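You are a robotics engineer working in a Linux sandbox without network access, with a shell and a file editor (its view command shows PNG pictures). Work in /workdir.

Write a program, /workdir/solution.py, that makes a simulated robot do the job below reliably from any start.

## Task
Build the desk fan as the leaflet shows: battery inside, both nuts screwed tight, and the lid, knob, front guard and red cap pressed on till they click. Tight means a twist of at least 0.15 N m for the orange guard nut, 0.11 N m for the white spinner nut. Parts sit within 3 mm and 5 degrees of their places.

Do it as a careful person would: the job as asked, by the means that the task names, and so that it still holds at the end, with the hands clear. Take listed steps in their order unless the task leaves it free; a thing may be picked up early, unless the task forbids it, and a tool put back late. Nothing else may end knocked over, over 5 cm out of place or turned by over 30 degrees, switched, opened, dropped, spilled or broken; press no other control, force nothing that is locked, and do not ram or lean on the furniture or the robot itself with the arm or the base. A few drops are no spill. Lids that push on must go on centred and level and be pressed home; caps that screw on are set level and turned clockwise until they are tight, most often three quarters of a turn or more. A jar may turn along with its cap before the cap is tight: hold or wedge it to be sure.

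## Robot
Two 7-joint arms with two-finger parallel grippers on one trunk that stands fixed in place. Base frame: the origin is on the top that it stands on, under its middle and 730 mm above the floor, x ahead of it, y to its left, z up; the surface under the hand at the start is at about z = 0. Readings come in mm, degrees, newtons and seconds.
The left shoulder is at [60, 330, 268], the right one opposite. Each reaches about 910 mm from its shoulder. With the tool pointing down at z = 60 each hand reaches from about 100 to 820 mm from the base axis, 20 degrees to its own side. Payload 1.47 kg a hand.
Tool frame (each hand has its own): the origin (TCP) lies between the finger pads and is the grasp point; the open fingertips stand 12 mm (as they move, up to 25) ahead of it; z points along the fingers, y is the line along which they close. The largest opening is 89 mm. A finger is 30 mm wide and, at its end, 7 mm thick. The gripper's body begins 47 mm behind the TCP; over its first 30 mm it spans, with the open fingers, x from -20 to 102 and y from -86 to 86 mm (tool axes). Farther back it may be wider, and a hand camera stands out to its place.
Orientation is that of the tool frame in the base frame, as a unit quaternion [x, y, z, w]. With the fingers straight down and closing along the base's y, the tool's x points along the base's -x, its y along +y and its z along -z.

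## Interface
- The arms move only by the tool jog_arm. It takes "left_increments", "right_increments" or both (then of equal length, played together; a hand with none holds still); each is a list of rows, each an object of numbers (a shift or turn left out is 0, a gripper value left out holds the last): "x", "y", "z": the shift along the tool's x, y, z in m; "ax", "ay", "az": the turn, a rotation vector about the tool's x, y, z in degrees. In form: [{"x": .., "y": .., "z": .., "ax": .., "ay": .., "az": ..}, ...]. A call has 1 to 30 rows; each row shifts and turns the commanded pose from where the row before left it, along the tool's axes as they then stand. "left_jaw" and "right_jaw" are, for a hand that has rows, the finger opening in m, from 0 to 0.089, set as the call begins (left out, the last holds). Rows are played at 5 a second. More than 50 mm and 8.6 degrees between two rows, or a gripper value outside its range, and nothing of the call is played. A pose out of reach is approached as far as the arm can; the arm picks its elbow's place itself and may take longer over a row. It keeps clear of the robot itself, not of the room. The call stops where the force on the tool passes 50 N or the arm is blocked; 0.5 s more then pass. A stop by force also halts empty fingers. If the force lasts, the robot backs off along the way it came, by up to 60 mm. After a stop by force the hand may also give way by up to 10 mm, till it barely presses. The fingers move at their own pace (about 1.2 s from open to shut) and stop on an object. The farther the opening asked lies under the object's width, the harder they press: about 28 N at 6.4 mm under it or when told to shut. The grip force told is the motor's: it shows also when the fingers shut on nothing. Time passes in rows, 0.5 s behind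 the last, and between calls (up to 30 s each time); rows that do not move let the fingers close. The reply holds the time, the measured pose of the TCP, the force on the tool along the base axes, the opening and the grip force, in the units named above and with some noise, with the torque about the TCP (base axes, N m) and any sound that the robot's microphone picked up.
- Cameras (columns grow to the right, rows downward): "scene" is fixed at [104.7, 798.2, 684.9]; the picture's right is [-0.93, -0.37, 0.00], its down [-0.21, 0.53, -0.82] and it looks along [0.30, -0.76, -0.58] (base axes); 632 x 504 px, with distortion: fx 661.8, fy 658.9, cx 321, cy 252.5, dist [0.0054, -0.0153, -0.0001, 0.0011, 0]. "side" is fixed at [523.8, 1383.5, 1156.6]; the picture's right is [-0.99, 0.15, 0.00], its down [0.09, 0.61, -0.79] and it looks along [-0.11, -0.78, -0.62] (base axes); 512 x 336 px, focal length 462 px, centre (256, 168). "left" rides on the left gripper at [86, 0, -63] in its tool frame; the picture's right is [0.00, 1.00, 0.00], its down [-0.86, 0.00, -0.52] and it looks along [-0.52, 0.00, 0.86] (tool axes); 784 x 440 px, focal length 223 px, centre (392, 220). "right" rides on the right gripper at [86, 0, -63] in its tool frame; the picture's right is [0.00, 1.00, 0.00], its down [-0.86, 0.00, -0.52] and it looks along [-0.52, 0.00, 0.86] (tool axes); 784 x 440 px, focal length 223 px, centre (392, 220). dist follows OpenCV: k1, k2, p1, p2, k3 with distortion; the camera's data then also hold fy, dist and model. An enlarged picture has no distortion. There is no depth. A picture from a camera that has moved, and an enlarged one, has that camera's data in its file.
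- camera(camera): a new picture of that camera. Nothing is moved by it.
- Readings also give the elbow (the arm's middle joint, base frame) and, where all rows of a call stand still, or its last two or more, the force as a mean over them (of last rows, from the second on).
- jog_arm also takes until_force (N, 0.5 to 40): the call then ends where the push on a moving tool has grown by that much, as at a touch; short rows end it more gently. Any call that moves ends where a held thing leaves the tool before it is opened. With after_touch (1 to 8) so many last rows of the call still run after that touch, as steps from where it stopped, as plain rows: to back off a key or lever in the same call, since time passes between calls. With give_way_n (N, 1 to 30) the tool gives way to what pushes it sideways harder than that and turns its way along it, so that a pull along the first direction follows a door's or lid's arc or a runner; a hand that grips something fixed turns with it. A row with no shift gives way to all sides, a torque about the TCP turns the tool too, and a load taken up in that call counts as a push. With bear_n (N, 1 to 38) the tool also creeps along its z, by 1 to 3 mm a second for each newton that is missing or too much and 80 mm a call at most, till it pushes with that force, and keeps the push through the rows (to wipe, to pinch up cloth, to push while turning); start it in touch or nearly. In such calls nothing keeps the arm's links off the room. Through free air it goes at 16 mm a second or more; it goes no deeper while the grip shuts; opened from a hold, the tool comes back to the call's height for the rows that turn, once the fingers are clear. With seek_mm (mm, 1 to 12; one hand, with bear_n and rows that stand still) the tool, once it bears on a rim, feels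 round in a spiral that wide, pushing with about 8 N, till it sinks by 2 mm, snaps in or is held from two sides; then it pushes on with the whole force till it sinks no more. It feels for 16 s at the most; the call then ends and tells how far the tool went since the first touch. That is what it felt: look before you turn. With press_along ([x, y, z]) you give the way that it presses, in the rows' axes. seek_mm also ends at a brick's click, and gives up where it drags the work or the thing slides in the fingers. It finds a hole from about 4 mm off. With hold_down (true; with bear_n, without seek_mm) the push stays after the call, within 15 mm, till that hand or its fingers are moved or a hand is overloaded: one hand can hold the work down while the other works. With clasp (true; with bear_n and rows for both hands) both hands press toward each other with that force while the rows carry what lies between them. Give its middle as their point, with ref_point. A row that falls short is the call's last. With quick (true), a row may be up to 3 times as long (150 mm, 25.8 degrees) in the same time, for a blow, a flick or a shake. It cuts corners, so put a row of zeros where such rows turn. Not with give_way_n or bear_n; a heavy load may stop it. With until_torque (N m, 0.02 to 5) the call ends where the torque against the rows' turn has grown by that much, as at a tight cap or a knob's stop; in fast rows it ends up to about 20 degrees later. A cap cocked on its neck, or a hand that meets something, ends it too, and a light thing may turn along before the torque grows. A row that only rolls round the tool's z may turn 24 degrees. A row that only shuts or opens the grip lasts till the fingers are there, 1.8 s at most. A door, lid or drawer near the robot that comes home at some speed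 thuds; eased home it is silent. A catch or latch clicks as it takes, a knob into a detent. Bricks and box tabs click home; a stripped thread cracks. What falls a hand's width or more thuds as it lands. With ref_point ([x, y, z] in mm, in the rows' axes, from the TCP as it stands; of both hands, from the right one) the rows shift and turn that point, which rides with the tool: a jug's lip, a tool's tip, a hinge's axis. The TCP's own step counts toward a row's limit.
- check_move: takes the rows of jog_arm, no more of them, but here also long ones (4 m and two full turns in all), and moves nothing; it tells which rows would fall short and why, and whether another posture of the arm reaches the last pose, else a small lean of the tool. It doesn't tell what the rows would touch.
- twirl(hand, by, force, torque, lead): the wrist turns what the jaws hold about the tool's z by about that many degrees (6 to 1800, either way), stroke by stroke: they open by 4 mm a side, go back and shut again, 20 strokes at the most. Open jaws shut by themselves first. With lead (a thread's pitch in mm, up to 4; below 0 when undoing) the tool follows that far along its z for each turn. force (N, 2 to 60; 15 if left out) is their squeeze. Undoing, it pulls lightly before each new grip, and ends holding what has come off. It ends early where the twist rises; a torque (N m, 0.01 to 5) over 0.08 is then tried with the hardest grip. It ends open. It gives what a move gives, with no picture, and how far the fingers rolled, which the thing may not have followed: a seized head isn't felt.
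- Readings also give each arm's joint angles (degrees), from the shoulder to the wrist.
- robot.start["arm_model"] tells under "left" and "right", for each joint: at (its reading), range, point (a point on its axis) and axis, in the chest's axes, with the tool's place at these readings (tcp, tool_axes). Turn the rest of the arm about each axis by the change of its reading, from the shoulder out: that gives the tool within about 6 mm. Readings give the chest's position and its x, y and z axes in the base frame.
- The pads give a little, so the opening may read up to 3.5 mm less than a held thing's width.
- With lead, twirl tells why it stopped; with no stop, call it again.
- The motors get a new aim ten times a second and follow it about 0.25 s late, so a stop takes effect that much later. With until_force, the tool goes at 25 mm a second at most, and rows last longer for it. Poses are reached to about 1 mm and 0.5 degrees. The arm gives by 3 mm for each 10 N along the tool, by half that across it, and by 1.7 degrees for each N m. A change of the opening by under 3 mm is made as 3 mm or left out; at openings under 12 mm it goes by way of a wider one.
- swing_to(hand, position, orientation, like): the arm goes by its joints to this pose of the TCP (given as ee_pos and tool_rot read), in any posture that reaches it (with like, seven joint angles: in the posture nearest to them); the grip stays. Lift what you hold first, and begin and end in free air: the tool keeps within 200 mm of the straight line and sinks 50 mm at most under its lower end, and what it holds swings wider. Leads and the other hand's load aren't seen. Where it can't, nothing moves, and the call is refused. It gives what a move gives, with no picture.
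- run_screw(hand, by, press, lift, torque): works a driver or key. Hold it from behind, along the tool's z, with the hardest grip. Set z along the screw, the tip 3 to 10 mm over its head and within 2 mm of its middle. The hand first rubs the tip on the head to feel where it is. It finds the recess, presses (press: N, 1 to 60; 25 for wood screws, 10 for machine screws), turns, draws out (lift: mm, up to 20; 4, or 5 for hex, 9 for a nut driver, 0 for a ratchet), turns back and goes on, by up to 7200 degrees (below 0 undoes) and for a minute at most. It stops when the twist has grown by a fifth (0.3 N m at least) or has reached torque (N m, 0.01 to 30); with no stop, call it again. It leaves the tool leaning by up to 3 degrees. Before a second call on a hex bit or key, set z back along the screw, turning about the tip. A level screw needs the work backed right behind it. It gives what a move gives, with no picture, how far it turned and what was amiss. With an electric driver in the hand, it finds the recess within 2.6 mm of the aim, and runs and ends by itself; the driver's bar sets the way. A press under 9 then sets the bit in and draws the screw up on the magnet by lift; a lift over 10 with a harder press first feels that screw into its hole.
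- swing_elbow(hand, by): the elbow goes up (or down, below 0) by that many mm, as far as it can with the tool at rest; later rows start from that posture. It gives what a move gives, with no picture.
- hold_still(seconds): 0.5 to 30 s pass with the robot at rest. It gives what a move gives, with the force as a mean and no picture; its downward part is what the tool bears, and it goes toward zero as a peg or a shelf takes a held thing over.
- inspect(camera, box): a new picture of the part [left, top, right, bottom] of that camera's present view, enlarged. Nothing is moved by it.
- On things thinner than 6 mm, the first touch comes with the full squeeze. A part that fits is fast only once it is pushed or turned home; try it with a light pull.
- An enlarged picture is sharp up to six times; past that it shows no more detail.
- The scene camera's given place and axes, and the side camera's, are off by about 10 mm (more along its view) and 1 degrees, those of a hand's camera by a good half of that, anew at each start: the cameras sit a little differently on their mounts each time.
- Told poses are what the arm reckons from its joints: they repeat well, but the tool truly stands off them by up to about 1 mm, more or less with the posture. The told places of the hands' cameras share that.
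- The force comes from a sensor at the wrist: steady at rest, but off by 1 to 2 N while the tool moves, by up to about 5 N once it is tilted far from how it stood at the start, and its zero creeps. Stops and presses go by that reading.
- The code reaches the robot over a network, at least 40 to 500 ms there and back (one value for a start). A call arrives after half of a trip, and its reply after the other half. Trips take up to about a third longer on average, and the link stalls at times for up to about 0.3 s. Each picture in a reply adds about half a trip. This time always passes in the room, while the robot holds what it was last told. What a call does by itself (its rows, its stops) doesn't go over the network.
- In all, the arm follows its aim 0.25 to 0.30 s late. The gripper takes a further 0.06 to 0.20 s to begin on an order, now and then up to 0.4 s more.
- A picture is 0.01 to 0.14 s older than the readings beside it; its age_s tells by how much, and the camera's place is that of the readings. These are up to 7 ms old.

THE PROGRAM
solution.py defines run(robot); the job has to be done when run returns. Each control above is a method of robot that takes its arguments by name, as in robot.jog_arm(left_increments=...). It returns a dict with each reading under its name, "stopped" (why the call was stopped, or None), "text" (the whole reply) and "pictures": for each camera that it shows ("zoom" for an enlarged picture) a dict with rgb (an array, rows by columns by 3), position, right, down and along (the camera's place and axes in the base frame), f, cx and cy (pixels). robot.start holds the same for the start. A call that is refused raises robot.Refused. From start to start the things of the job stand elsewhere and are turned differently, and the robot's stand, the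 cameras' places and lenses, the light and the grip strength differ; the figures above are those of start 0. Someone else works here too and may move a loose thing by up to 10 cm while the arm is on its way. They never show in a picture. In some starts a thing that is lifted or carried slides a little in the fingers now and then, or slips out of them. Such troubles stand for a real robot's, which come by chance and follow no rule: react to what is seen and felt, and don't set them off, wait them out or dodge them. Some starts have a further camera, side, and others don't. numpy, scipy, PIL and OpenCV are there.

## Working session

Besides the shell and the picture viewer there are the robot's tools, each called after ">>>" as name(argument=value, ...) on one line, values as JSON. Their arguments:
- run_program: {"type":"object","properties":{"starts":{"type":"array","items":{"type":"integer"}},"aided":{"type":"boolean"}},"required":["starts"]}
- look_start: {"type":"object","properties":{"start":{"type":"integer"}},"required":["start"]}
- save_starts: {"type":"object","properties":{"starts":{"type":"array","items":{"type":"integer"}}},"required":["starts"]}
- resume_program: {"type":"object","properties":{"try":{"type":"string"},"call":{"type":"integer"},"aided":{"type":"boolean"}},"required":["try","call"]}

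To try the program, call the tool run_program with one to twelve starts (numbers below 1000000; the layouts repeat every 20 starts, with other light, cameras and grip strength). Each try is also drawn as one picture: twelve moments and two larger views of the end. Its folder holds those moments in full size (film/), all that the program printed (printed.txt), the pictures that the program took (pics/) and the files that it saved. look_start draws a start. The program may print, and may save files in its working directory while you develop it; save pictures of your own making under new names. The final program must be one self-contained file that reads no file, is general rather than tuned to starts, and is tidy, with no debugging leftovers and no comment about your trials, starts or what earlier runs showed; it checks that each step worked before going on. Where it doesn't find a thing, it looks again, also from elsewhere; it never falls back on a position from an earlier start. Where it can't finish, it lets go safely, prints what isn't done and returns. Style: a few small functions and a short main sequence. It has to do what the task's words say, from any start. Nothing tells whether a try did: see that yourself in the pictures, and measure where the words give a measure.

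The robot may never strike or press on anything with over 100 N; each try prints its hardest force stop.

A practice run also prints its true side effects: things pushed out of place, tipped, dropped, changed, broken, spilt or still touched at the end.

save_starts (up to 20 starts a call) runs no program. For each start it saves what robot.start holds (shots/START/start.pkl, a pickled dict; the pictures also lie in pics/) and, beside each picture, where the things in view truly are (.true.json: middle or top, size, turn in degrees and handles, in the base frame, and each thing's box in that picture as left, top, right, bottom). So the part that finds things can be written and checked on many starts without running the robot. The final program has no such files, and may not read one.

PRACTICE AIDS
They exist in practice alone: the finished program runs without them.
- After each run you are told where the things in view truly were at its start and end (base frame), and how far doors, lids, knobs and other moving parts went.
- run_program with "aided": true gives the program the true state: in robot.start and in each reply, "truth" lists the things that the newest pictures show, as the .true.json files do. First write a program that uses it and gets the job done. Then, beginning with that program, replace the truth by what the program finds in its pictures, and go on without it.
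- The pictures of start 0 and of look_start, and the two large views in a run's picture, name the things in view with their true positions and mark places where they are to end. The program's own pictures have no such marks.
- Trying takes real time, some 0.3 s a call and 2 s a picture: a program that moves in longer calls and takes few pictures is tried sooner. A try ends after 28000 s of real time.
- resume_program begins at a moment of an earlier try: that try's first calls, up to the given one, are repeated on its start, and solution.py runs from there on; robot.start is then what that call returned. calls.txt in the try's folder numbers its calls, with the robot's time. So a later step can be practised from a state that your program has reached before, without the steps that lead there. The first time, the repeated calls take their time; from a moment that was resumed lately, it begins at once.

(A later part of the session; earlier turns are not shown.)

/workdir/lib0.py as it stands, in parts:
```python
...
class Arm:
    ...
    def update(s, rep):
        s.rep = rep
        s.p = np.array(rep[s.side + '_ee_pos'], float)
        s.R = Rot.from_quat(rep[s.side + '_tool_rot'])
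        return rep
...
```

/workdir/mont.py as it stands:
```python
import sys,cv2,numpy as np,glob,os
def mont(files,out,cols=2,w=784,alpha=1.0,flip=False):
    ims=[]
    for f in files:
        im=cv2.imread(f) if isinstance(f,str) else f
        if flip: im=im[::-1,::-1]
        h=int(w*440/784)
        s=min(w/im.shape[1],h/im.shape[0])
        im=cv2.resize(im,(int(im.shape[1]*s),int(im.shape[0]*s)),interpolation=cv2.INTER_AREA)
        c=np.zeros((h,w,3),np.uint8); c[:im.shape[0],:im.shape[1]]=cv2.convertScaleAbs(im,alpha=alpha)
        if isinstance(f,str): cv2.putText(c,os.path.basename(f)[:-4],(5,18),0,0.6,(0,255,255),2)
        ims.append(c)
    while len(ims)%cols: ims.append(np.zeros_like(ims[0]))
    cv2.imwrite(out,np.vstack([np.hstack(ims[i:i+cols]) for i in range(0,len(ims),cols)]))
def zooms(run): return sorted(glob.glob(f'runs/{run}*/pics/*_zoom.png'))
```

View /workdir/v/a.png

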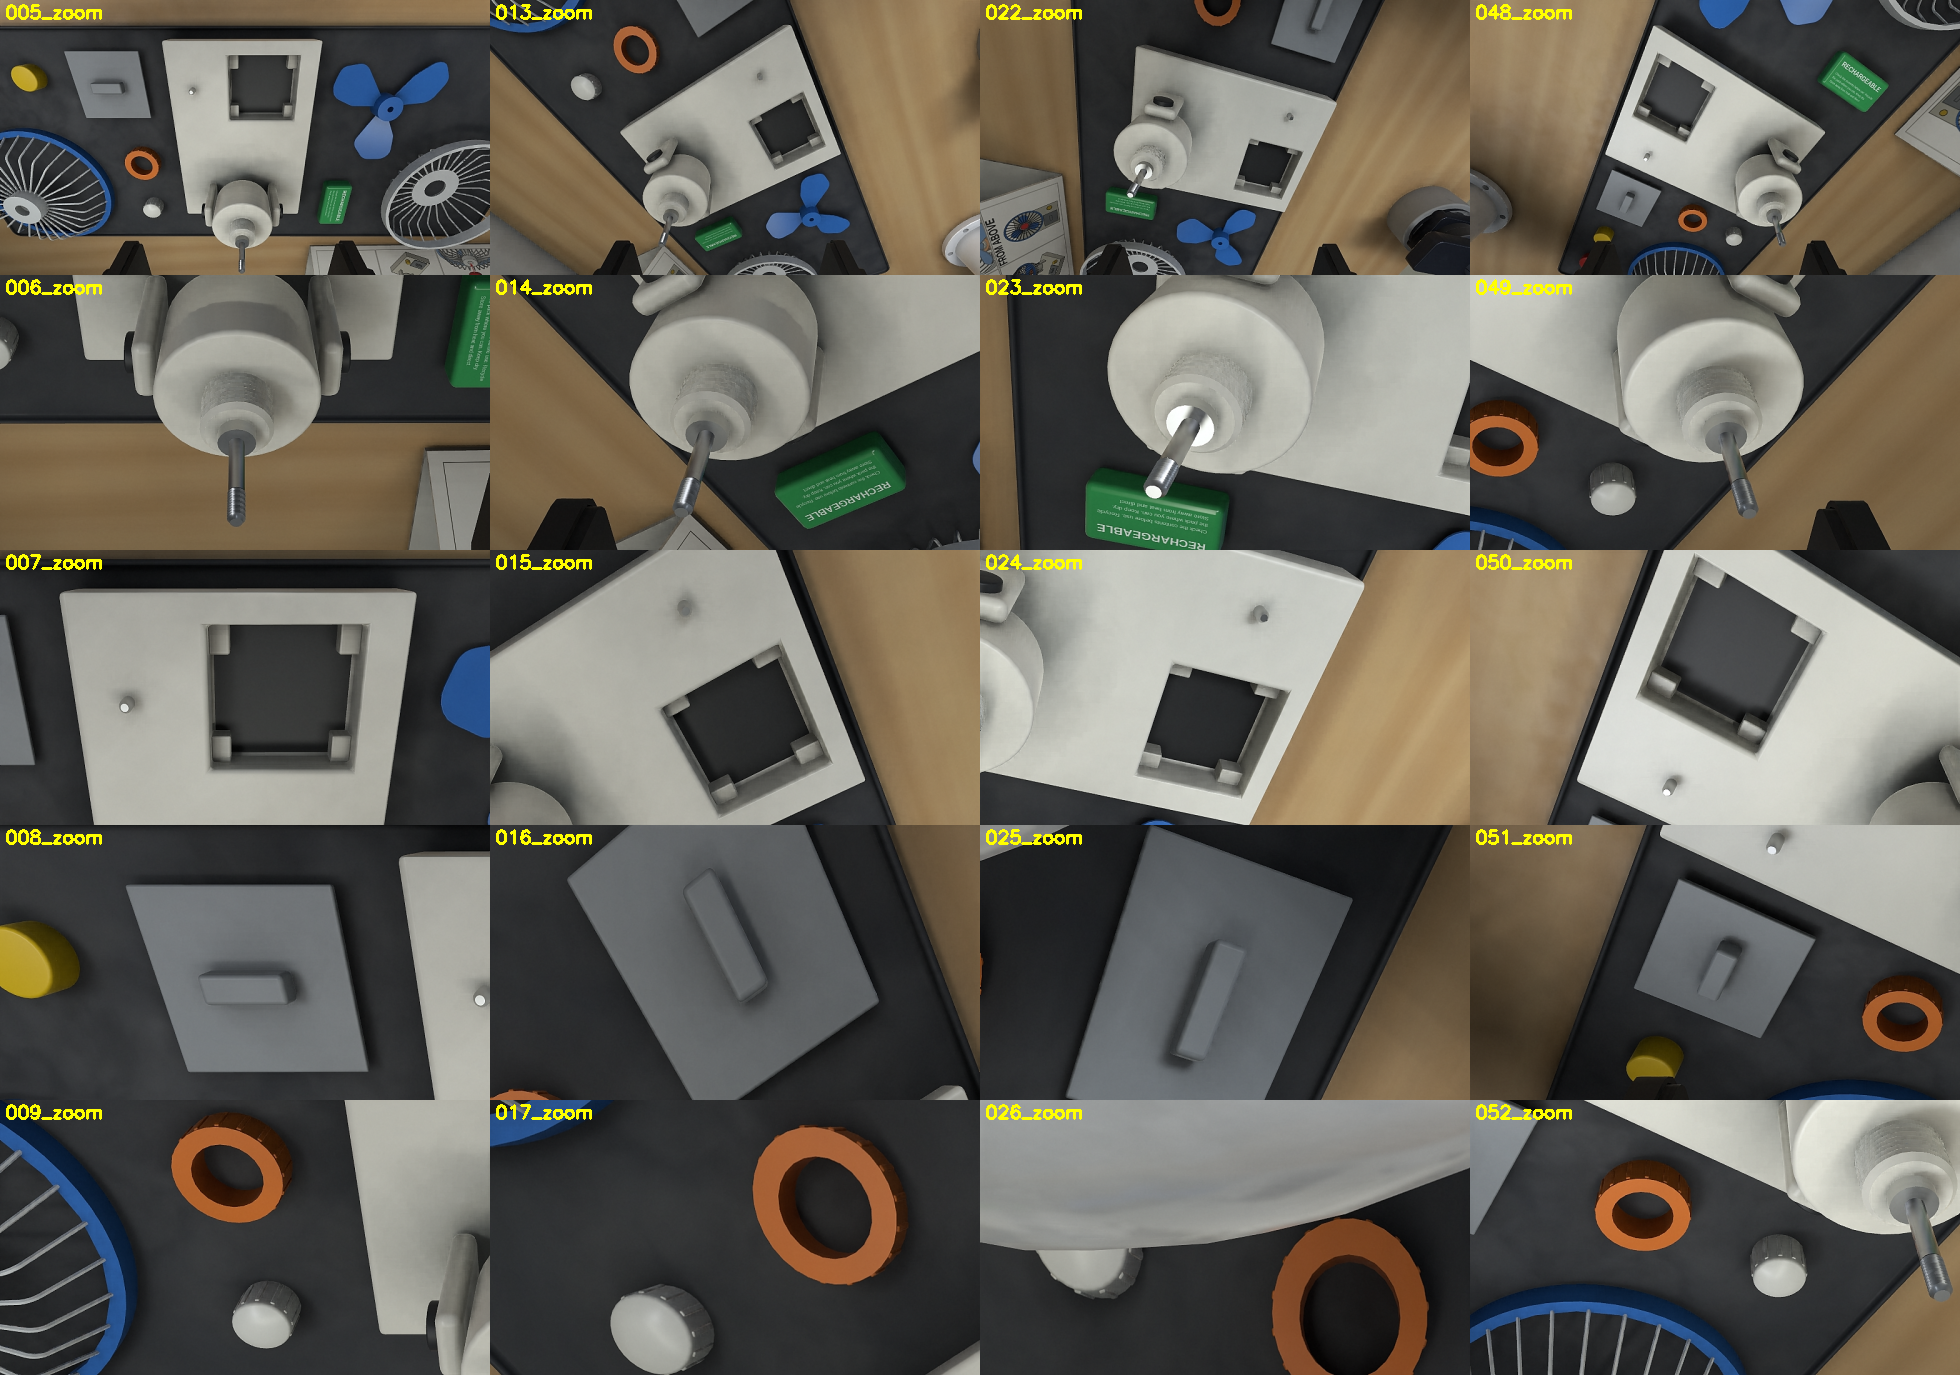

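```bash
cd /workdir; cat > geo.py <<'EOF'
"""offline bundle fit of camera offset and part dimensions"""
import numpy as np, cv2, json, glob, os
from scipy.spatial.transform import Rotation as Rot
from scipy.optimize import least_squares
from scipy.ndimage import map_coordinates
np.set_printoptions(precision=2, suppress=True, linewidth=200)

def load(f):
    d = json.load(open(f[:-4] + '.json'))
    d = {k: np.array(v) if isinstance(v, list) else v for k, v in d.items()}
    d['rgb'] = cv2.imread(f)[:, :, ::-1].copy(); d['name'] = f
    return d
def cam(pic, fix):
    A = np.array([pic['right'], pic['down'], pic['along']])
    return pic['position'] + fix[:3] @ A, Rot.from_rotvec(fix[3:6], degrees=True).as_matrix() @ A
OFF = -0.5
def proj(pic, fix, P):
    c, A = cam(pic, fix)
    q = (P - c) @ A.T
    return q[..., :2] / np.maximum(q[..., 2:], 1) * pic['f'] + [pic['cx'] + OFF, pic['cy'] + OFF]
def back(pic, fix, uv, z):
    c, A = cam(pic, fix)
    uv = np.asarray(uv, float)
    d = np.r_[(uv - [pic['cx'] + OFF, pic['cy'] + OFF]) / pic['f'], 1] @ A
    return c + d * (z - c[2]) / d[2]
def ring(x, y, z, r, n=72):
    a = np.arange(n) * 2 * np.pi / n
    return np.c_[x + r * np.cos(a), y + r * np.sin(a), np.full(n, z)], np.c_[-np.sin(a), np.cos(a), np.zeros(n)]
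def seg(a, b, n=20):
    a, b = np.array(a, float), np.array(b, float)
    t = np.linspace(.08, .92, n)[:, None]
    return a + t * (b - a), np.tile((b - a) / np.linalg.norm(b - a), (n, 1))
def cat(*e): return np.vstack([x[0] for x in e]), np.vstack([x[1] for x in e])
def rect(x, y, z, w, h, n=20, a=0):
    c = np.array([[-w, -h, 0], [w, -h, 0], [w, h, 0], [-w, h, 0]]) / 2
    c = Rot.from_euler('z', a, degrees=True).apply(c) + [x, y, z]
    return cat(*[seg(c[i], c[(i + 1) % 4], n) for i in range(4)])
def search(pic, fix, P, T, reach_mm, thr=3):
    if 'sm' not in pic: pic['sm'] = cv2.GaussianBlur(pic['rgb'].astype(np.float32), (0, 0), 1.0)
    uv = proj(pic, fix, P); t = proj(pic, fix, P + .1 * T) - uv
    t /= np.linalg.norm(t, axis=1, keepdims=True) + 1e-9
    n = np.c_[t[:, 1], -t[:, 0]]
    c, A = cam(pic, fix); depth = (P - c) @ A[2]
    scale = pic['f'] / np.maximum(depth, 1)
    r = max(3, reach_mm * np.median(scale)); r = min(r, 60)
    s = np.arange(-np.ceil(r) - 1, np.ceil(r) + 1.01, .5)
    prof = 0
    for k in (-2, -1, 0, 1, 2):
        q = (uv[:, None] + s[None, :, None] * n[:, None] + k * t[:, None]).astype(np.float32)
        prof = prof + cv2.remap(pic['sm'], q[..., 0], q[..., 1], cv2.INTER_LINEAR, borderMode=cv2.BORDER_REPLICATE) / 5
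    g = np.linalg.norm(prof[:, 2:] - prof[:, :-2], axis=2); s = s[1:-1]
    peak = (g[:, 1:-1] >= g[:, :-2]) & (g[:, 1:-1] >= g[:, 2:])
    i = np.argmax(peak * np.sqrt(g[:, 1:-1]) * np.exp(-.5 * (s[1:-1] / r) ** 2 * 2), 1) + 1
    j = np.arange(len(i)); a, b, cc = g[j, i - 1], g[j, i], g[j, i + 1]
    off = s[i] + .25 * (a - cc) / np.minimum(a - 2 * b + cc, -1e-6)
    H, W = pic['rgb'].shape[:2]
    ok = (b > thr) & (depth > 20) & (uv[:, 0] > r) & (uv[:, 0] < W - r) & (uv[:, 1] > r) & (uv[:, 1] < H - r) & (abs(off) < r)
    return uv + off[:, None] * n, n, ok, scale
def fit(pics, model, prm, free, reaches=(8, 5, 3, 2, 1, .7), soft=None):
    """model(prm, campos) -> P, T, vis ; prm has fix0..5"""
    prm = dict(prm)
    FIX = lambda p: np.array([p[f'fix{i}'] for i in range(6)])
    for reach in reaches:
        obs = []
        for pic in pics:
            c = cam(pic, FIX(prm))[0]
            P, T, vis = model(prm, c)
            e, n, ok, sc = search(pic, FIX(prm), P, T, reach)
            ok &= vis
            obs.append((c, e[ok], n[ok], ok, sc[ok]))
        x0 = np.array([prm[k] for k in free])
        def res(x):
            p = dict(prm); p.update(zip(free, x)); f = FIX(p)
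            return np.concatenate([((proj(pic, f, model(p, c)[0][ok]) - e) * n).sum(1) / sc for pic, (c, e, n, ok, sc) in zip(pics, obs)] + [(x - x0) * .01])
        r = least_squares(res, x0, loss='cauchy', f_scale=max(reach / 4, .15), max_nfev=15)
        prm.update(zip(free, r.x))
    print('n', len(r.fun), 'median |res| mm', np.median(abs(r.fun)).round(3), {k: round(float(prm[k]), 2) for k in free})
    return prm
def draw(pic, prm, model, alpha=1.2):
    fix = np.array([prm[f'fix{i}'] for i in range(6)])
    P, T, vis = model(prm, cam(pic, fix)[0])
    im = cv2.convertScaleAbs(pic['rgb'][:, :, ::-1], alpha=alpha).copy()
    for u, v in proj(pic, fix, P[vis]):
        if abs(u) < 2000 and abs(v) < 2000: cv2.circle(im, (int(u * 8), int(v * 8)), 10, (255, 0, 255), -1, cv2.LINE_AA, 3)
    return im
def pics(run, ids): return [load(glob.glob(f'runs/{run}*/pics/{i:03d}_zoom.png')[0]) for i in ids]
EOF
cat > g1.py <<'EOF'
from geo import *
from mont import mont
ps = pics('004', [5, 13, 22, 48, 7,15,24,50,8,16,25,51,9,17,52,56,57,58,61,62,63,65,66,67,70,71,72,74,75,76,79,80,81]) + pics('003',[36,37,45,46,48])
def model(p, c):
    P, T = cat(rect(p['bx'], p['by'], p['bz'], p['bl'], p['bw'], 30, p['ba']), ring(p['ox'], p['oy'], p['oz'], p['or']), ring(p['ox'], p['oy'], p['oz'], p['oi']),
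               rect(p['lx'], p['ly'], p['lz'], p['ll'], p['lw'], 15), ring(p['gx'], p['gy'], p['gz'], p['gr']))
    return P, T, np.ones(len(P), bool)
prm = dict(bx=334, by=-50, bz=32, bl=215, bw=156, ba=0, ox=374, oy=-185, oz=18, oi=13, lx=274, ly=-202, lz=12, ll=74, lw=80, gx=416, gy=-332, gz=61, gr=20, **{'or': 21}, **{f'fix{i}': 0 for i in range(6)})
mont([draw(ps[i], prm, model) for i in (0,1,3,-5)], 'v/a.png')
FX=[f'fix{i}' for i in range(6)]
prm = fit(ps, model, prm, FX, (10,8,6,4))
prm = fit(ps, model, prm, list(prm), (4,3,2,1,.7))
mont([draw(ps[i], prm, model) for i in (0,1,3,-5,4,8,12,-4)], 'v/b.png')
json.dump(prm,open('prm_r0.json','w'))
EOF
time python3 g1.py
```

```text
n 5056 median |res| mm 1.063 {'fix0': 2.1, 'fix1': -4.97, 'fix2': -12.88, 'fix3': 0.21, 'fix4': -0.1, 'fix5': -0.03}
n 5233 median |res| mm 0.098 {'bx': 332.45, 'by': -50.46, 'bz': 36.66, 'bl': 214.9, 'bw': 156.02, 'ba': 0.08, 'ox': 373.26, 'oy': -185.62, 'oz': 18.27, 'oi': 14.19, 'lx': 273.25, 'ly': -202.85, 'lz': 11.93, 'll': 73.79, 'lw': 79.74, 'gx': 415.58, 'gy': -332.76, 'gz': 61.27, 'gr': 22.03, 'or': 22.02, 'fix0': 2.01, 'fix1': -6.25, 'fix2': -14.44, 'fix3': 0.43, 'fix4': -0.1, 'fix5': -0.0}
real	0m16.529s
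user	0m21.391s
sys	0m0.344s
```

View /workdir/v/b.png

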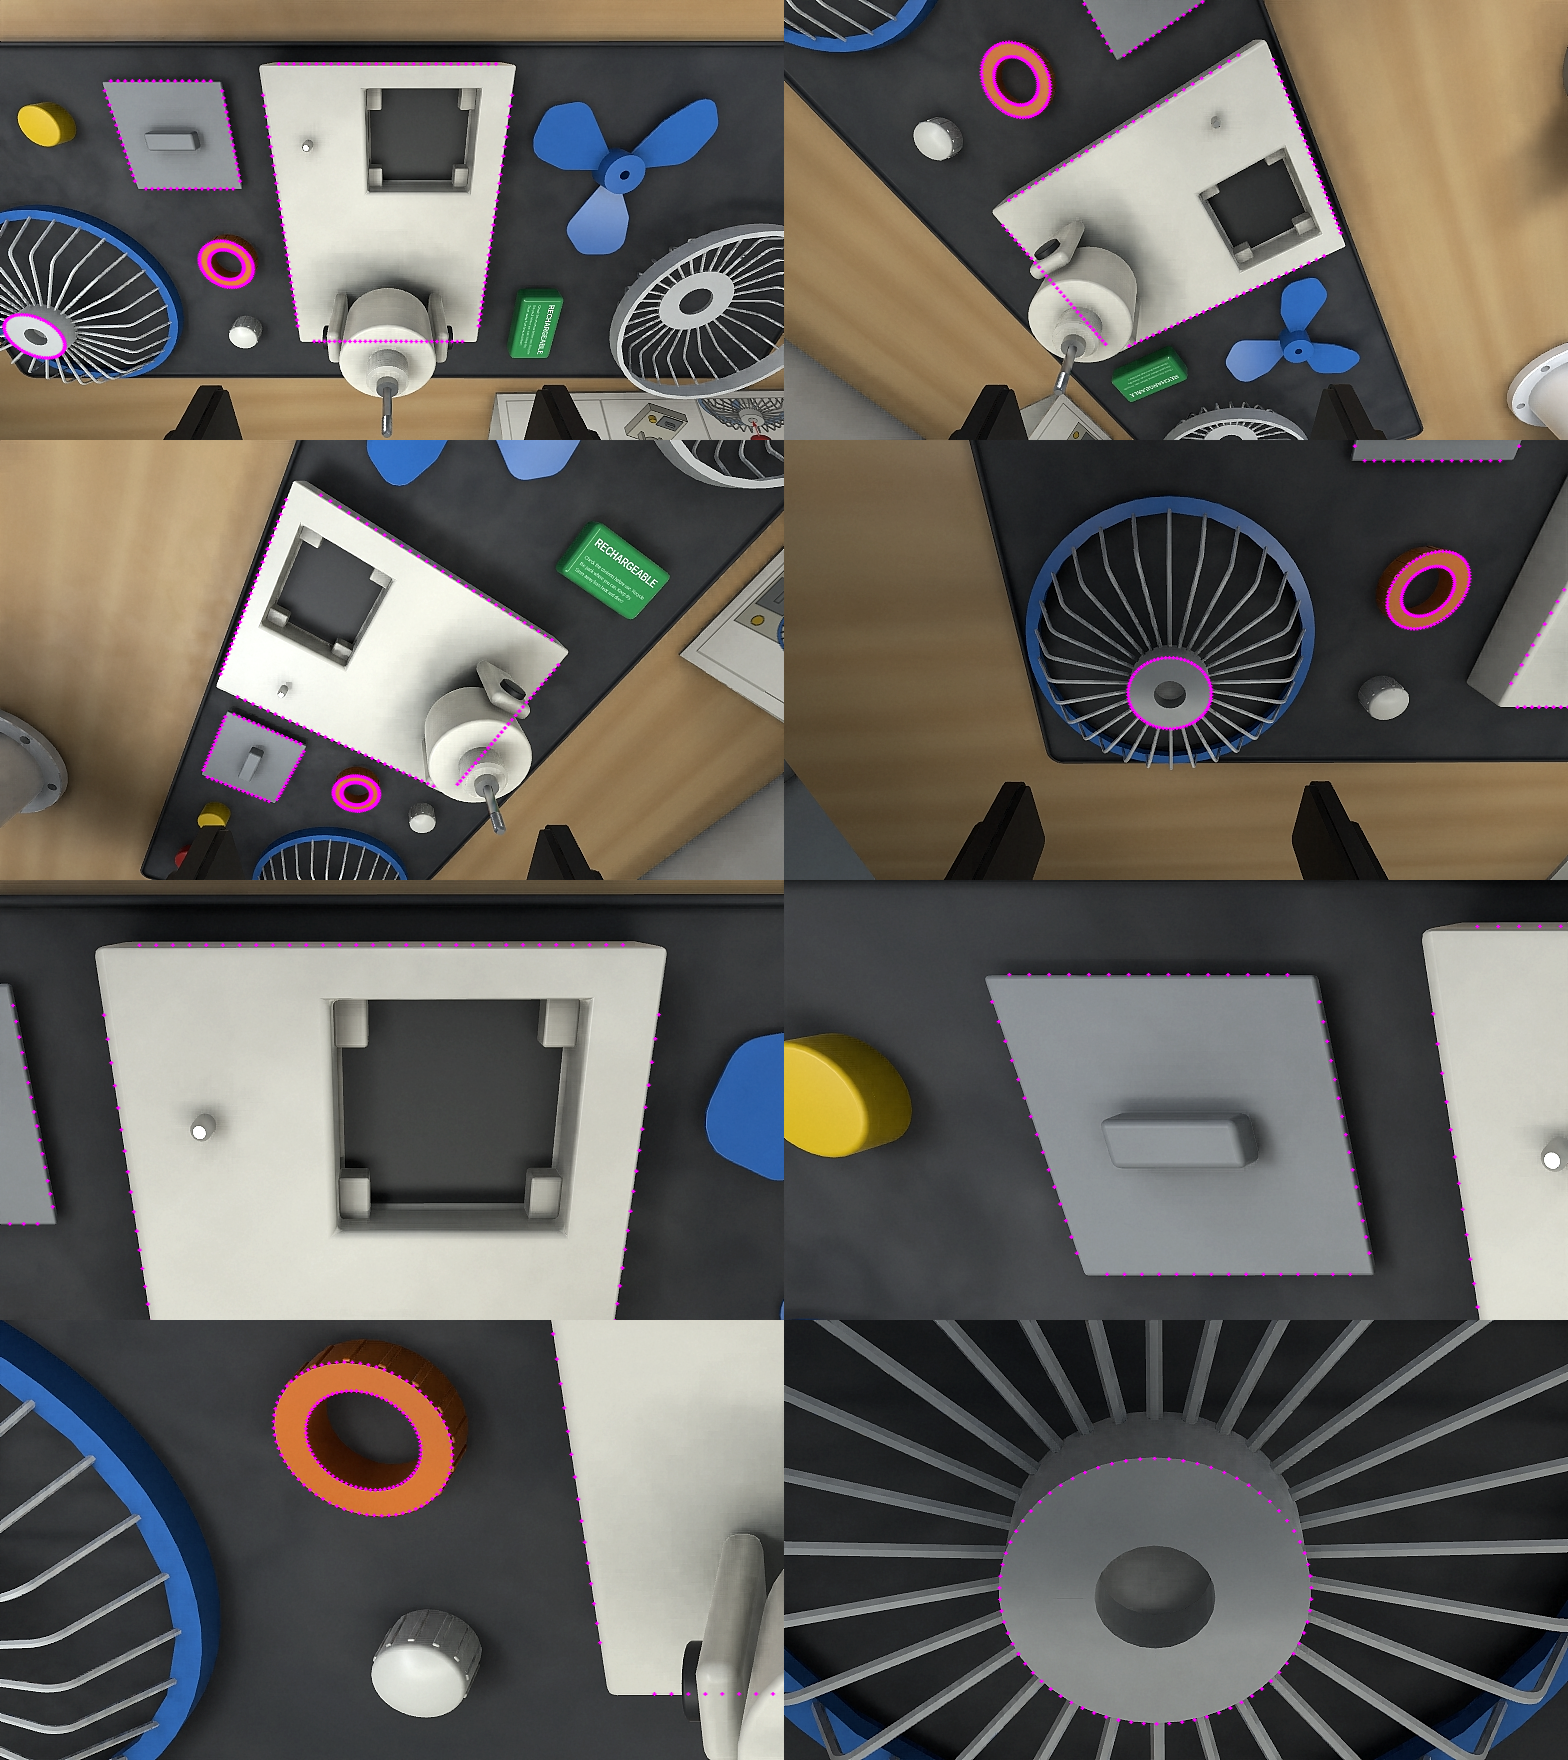

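```bash
cd /workdir; cat > g2.py <<'EOF'
from geo import *
from mont import mont
prm=json.load(open('prm_r0.json')); fix=np.array([prm[f'fix{i}'] for i in range(6)])
def tri(obs):
    A=np.zeros((3,3));b=np.zeros(3);rays=[]
    for i,uv in obs:
        p=pics('004',[i])[0]; c,_=cam(p,fix); d=back(p,fix,uv,0)-c; d/=np.linalg.norm(d)
        M=np.eye(3)-np.outer(d,d);A+=M;b+=M@c;rays.append((M,c))
    X=np.linalg.solve(A,b); return X-[332.45,-50.46,0],[np.linalg.norm(M@(X-c)).round(2) for M,c in rays]
k=784/490
def m(i,col,row,x,y): return (i,((x-490*col)*k,(y-275*row)*k))
print('pin top',tri([m(7,0,2,124,707),m(15,1,2,684,608),m(24,2,2,1264,618),m(50,3,2,1666,792)]))
print('shaft top',tri([m(6,0,1,236,520),m(14,1,1,683,510),m(23,2,1,1153,491),m(49,3,1,1747,511)]))
print('collar top',tri([m(6,0,1,237,442),m(14,1,1,706,438),m(23,2,1,1190,426),m(49,3,1,1726,438)]))
p=pics('004',[7])[0]
for uv in ((331,998-880),(591,998-880),(335,1233-880),(567,1233-880)): print(back(p,fix,uv,36.7)-[332.45,-50.46,0])
EOF
python3 g2.py
```

```text
pin top (array([-61.41, -52.82,  48.49]), [np.float64(0.43), np.float64(0.9), np.float64(0.6), np.float64(0.25)])
shaft top (array([ 67.74,  -0.14, 165.41]), [np.float64(0.15), np.float64(0.16), np.float64(0.4), np.float64(0.41)])
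collar top (array([ 67.87,  -0.03, 132.19]), [np.float64(0.28), np.float64(0.51), np.float64(0.29), np.float64(0.08)])
[-94.42 -14.05  36.7 ]
[-94.46  58.44  36.7 ]
[-27.16 -14.96  36.7 ]
[-27.17  58.88  36.7 ]
```

```bash
cd /workdir; cat >> geo.py <<'EOF'
def cyl(x, y, z0, z1, r, c, n=48, top=True, bottom=True, sides=True):
    """edges of an upright cylinder as seen from c"""
    out = []; vis = []
    if top: out.append(ring(x, y, z1, r, n)); vis.append(np.ones(n, bool))
    if bottom:
        P, T = ring(x, y, z0, r, n); out.append((P, T)); vis.append((((P[:, :2] - [x, y]) * (c[:2] - P[:, :2])).sum(1) > 0))
    if sides:
        d = c[:2] - [x, y]; D = np.linalg.norm(d); a0 = np.arctan2(d[1], d[0]); b = np.arccos(min(r / D, 1))
        for a in (a0 + b, a0 - b):
            q = np.array([x + r * np.cos(a), y + r * np.sin(a)])
            out.append(seg([*q, z0], [*q, z1], 10)); vis.append(np.full(10, D > 1.5 * r))
    return (*cat(*out), np.concatenate(vis))
def cat3(*e): return np.vstack([x[0] for x in e]), np.vstack([x[1] for x in e]), np.concatenate([x[2] if len(x) > 2 else np.ones(len(x[0]), bool) for x in e])
EOF
cat > g3.py <<'EOF'
from geo import *
from mont import mont
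prm=json.load(open('prm_r0.json'))
out=[]
def job(name, ids, model, init, show, reaches=(2,1.5,1,.7,.5)):
    ps = pics('004', ids[0]) + pics('003', ids[1])
    p = dict(prm); p.update(init); print(name, end=' ')
    p = fit(ps, model, p, list(init), reaches)
    out.extend(draw(ps[i], p, model) for i in show)
job('pocket', ([5,13,22,48,7,15,24,50],[]), lambda p,c: cat3(rect(p['x'],p['y'],p['z'],p['w'],p['h']), cyl(p['px'],p['py'],37,p['pz'],p['pr'],c,24,top=False,bottom=False)), dict(x=271,y=-28.5,z=36.7,w=66,h=72,px=271,py=-103.4,pz=47,pr=3), [4,7])
job('posts', ([7,15,24,50],[]), lambda p,c: cat3(*[rect(p['x']+sx*p['a'],p['y']+sy*p['b'],p['z'],p['w'],p['h'],6) for sx in (-1,1) for sy in (-1,1)]), dict(x=271,y=-28.5,z=24,w=13,h=9,a=26,b=31), [0,3])
job('motor', ([6,14,23,49,52],[]), lambda p,c: cat3(cyl(p['x'],p['y'],60,p['z'],p['r'],c,bottom=False,sides=False), ring(p['x'],p['y'],p['cz'],p['cr'],24), cyl(p['x'],p['y'],136,154,p['sr'],c,top=False,bottom=False), ring(p['x'],p['y'],p['bz'],p['br'],24)), dict(x=400,y=-50.5,z=104,r=33,cz=132.2,cr=7,sr=3,bz=126,br=11), [0,2],(3,2,1,.7,.5))
job('knob', ([58,63,67,72,76,81],[41]), lambda p,c: cyl(p['x'],p['y'],4.2,p['z'],p['r'],c), dict(x=263.3,y=-290.8,z=21,r=13.5), [-1])
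job('cap', ([58,63,67,72,76,81],[42]), lambda p,c: cyl(p['x'],p['y'],p['z0'],p['z'],p['r'],c), dict(x=263.3,y=-360.8,z=20,z0=12,r=19), [-1])
job('spinner', ([9,17,52],[49,46]), lambda p,c: cyl(p['x'],p['y'],4.2,p['z'],p['r'],c), dict(x=448.3,y=-185.8,z=23,r=12.5), [-2])
job('fguard', ([57,62,66,71,75,80],[36,37,43]), lambda p,c: cat3(cyl(p['x'],p['y'],p['z0'],p['z'],p['r'],c,sides=False),ring(p['x'],p['y'],p['z'],p['hr'],24),cyl(p['x'],p['y'],4.2,p['rz'],p['rr'],c,120,sides=False),ring(p['x'],p['y'],p['rz'],p['ri'],120)), dict(x=415.6,y=-332.8,z=61.2,z0=47,r=22,hr=8.4,rz=16,rr=90,ri=83), [0,-1])
job('lid', ([8,16,25,51],[45]), lambda p,c: cat3(rect(p['x'],p['y'],p['z'],p['w'],p['h'])), dict(x=273.3,y=-202.8,z=23,w=10,h=32), [-1])
job('blade', ([10,18,27,53],[]), lambda p,c: cat3(ring(p['x'],p['y'],p['z'],p['r']),ring(p['x'],p['y'],p['z'],p['ri'],24)), dict(x=298,y=99.5,z=26,r=14,ri=3.3), [0,1],(6,4,3,2,1,.7))
job('battery', ([11,20,28,54],[]), lambda p,c: cat3(rect(p['x'],p['y'],p['z'],p['w'],p['h'])), dict(x=438,y=84.5,z=23,w=70,h=37), [0])
mont(out,'v/b.png',cols=3,w=660)
EOF
time python3 g3.py
```

```text
pocket n 668 median |res| mm 0.129 {'x': 270.97, 'y': -28.78, 'z': 37.46, 'w': 66.87, 'h': 72.93, 'px': 270.72, 'py': -102.12, 'pz': 237.58, 'pr': 2.84}
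posts n 326 median |res| mm 0.092 {'x': 271.06, 'y': -28.82, 'z': 25.92, 'w': 13.59, 'h': 9.33, 'a': 26.19, 'b': 30.84}
motor n 514 median |res| mm 0.076 {'x': 400.32, 'y': -50.67, 'z': 108.02, 'r': 32.77, 'cz': 132.17, 'cr': 6.98, 'sr': 2.81, 'bz': 127.12, 'br': 11.97}
knob n 600 median |res| mm 0.102 {'x': 263.35, 'y': -290.91, 'z': 20.53, 'r': 13.45}
cap n 559 median |res| mm 0.101 {'x': 263.47, 'y': -360.97, 'z': 19.78, 'z0': 11.28, 'r': 18.94}
spinner n 390 median |res| mm 0.129 {'x': 448.2, 'y': -185.5, 'z': 21.04, 'r': 12.89}
fguard n 2525 median |res| mm 0.113 {'x': 415.49, 'y': -332.71, 'z': 61.35, 'z0': 46.32, 'r': 22.02, 'hr': 8.46, 'rz': 16.31, 'rr': 90.0, 'ri': 82.42}
lid n 386 median |res| mm 0.095 {'x': 273.34, 'y': -202.28, 'z': 22.6, 'w': 10.7, 'h': 32.5}
blade n 121 median |res| mm 0.322 {'x': 296.39, 'y': 106.23, 'z': 19.01, 'r': 12.4, 'ri': 6.53}
battery n 322 median |res| mm 0.059 {'x': 437.72, 'y': 84.48, 'z': 21.18, 'w': 69.64, 'h': 36.22}
real	0m4.107s
user	0m4.841s
sys	0m0.152s
```

View /workdir/v/b.png

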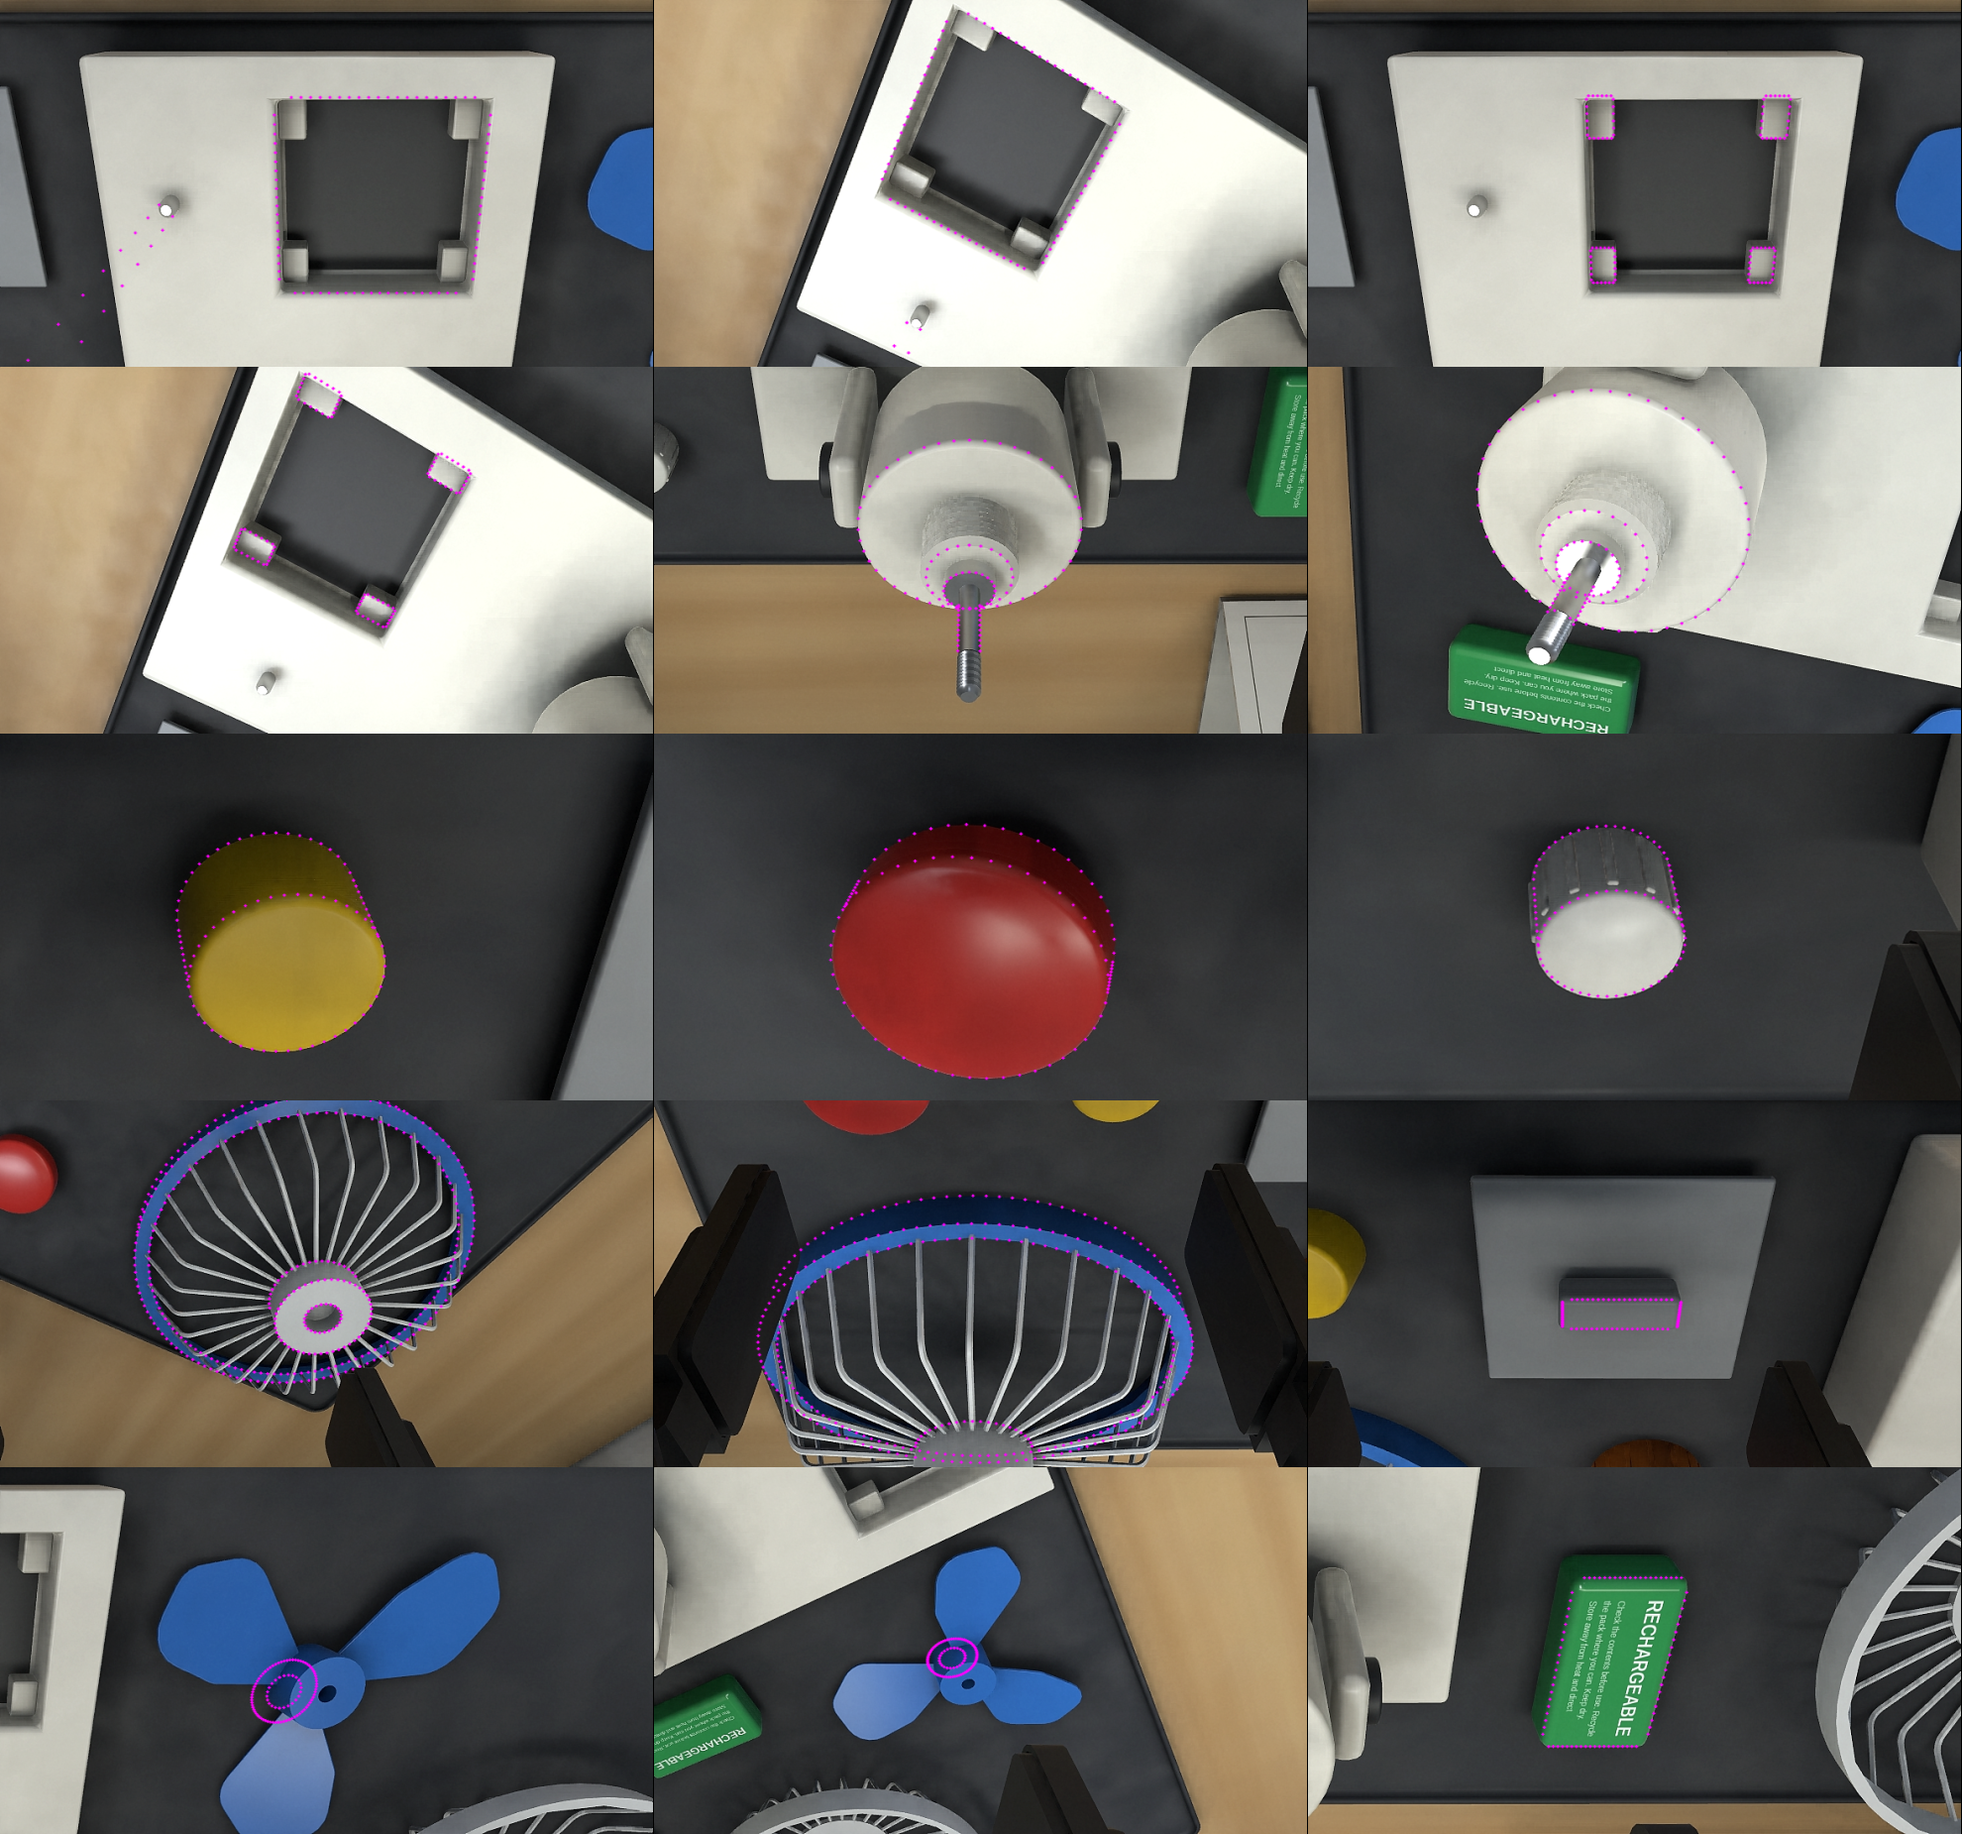

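```bash
cd /workdir; cat > g4.py <<'EOF'
from geo import *
from mont import mont
out=[]
prm={f'fix{i}':0 for i in range(6)}
FX=list(prm)
ps=pics('003',[24,25,28,30,12,13,14])
def base(p,c):
    x,y=333.2,-50
    return cat3(rect(x,y,36.7,215,156,30),rect(x-61.5,y+21.8,37.4,66.8,72.9),ring(x+67.8,y,108,32.8),ring(x+67.8,y,132.2,7,24))
prm=fit(ps[:4],base,prm,FX,(10,8,6,4,3,2,1,.7))
out+=[draw(ps[0],prm,base),draw(ps[2],prm,base)]
def rg(p,c): return cat3(ring(p['x'],p['y'],p['z'],p['ro'],120),ring(p['x'],p['y'],p['z'],p['ri'],120),ring(p['x'],p['y'],p['hz'],p['hr']),ring(p['x'],p['y'],p['hz'],p['hi']),ring(p['x'],p['y'],p['lz'],p['ri'],120))
init=dict(x=418,y=232,z=44,ro=86.5,ri=82.5,hz=7,hr=32,hi=14,lz=32)
p=dict(prm);p.update(init)
p=fit(ps[4:],rg,p,['x','y'],(5,4,3))
p=fit(ps[4:],rg,p,[k for k in init if k not in('z','hz')],(3,2,1,.7))
out+=[draw(q,p,rg) for q in ps[4:]]
json.dump(prm,open('prm_l0.json','w'))
fix=np.array([prm[k] for k in FX])
ps=pics('003',[18,19])
print(back(ps[0],fix,(1194-784,720-440),26))
def bl(p,c): return cat3(cyl(p['x'],p['y'],4,p['z'],p['r'],c,bottom=False,sides=False),ring(p['x'],p['y'],p['z'],p['ri'],24))
h=back(ps[0],fix,(1194-784,720-440),26)
p=dict(prm);p.update(x=h[0],y=h[1],z=26,r=14,ri=3.3)
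p=fit(ps,bl,p,['x','y','r','ri'],(2,1,.7))
out+=[draw(ps[0],p,bl)]
mont(out,'v/b.png',cols=3,w=660)
# blade outline by stereo with the right camera
pr=json.load(open('prm_r0.json')); fr=np.array([pr[k] for k in FX])
def ortho(pic,fix,z,c,half=80,s=3):
    g=np.arange(-half,half,1/s); X,Y=np.meshgrid(c[0]+g,c[1]-g)
    uv=proj(pic,fix,np.dstack([X,Y,0*X+z])).astype(np.float32)
    return cv2.remap(pic['rgb'],uv[...,0],uv[...,1],cv2.INTER_LINEAR)[:,:,::-1]
vs=[(ps[0],fix,0)]+[(q,fr,.7) for q in pics('004',[10,18,53])]
rows=[]
for z in (8,11,14,17):
    ms=[]
    for q,f,o in vs:
        im=ortho(q,f,z,(p['x']-o,p['y']-o)).astype(int); ms.append((im[...,0]-im[...,2]>25))
    rows.append(np.dstack([ms[0]*255,ms[1]*255,ms[3]*255]).astype(np.uint8))
cv2.imwrite('v/a.png',np.hstack(rows))
EOF
time python3 g4.py
```

```text
n 301 median |res| mm 0.212 {'fix0': 5.78, 'fix1': -2.01, 'fix2': 1.62, 'fix3': 0.11, 'fix4': 0.44, 'fix5': 0.11}
n 667 median |res| mm 0.794 {'x': 422.75, 'y': 232.53}
n 752 median |res| mm 0.102 {'x': 423.45, 'y': 232.41, 'ro': 84.99, 'ri': 81.01, 'hr': 31.52, 'hi': 14.2, 'lz': 30.18}
[299.95 121.    26.  ]
n 125 median |res| mm 0.031 {'x': 300.14, 'y': 120.9, 'r': 13.63, 'ri': 3.22}
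real	0m1.976s
user	0m1.948s
sys	0m0.159s
```

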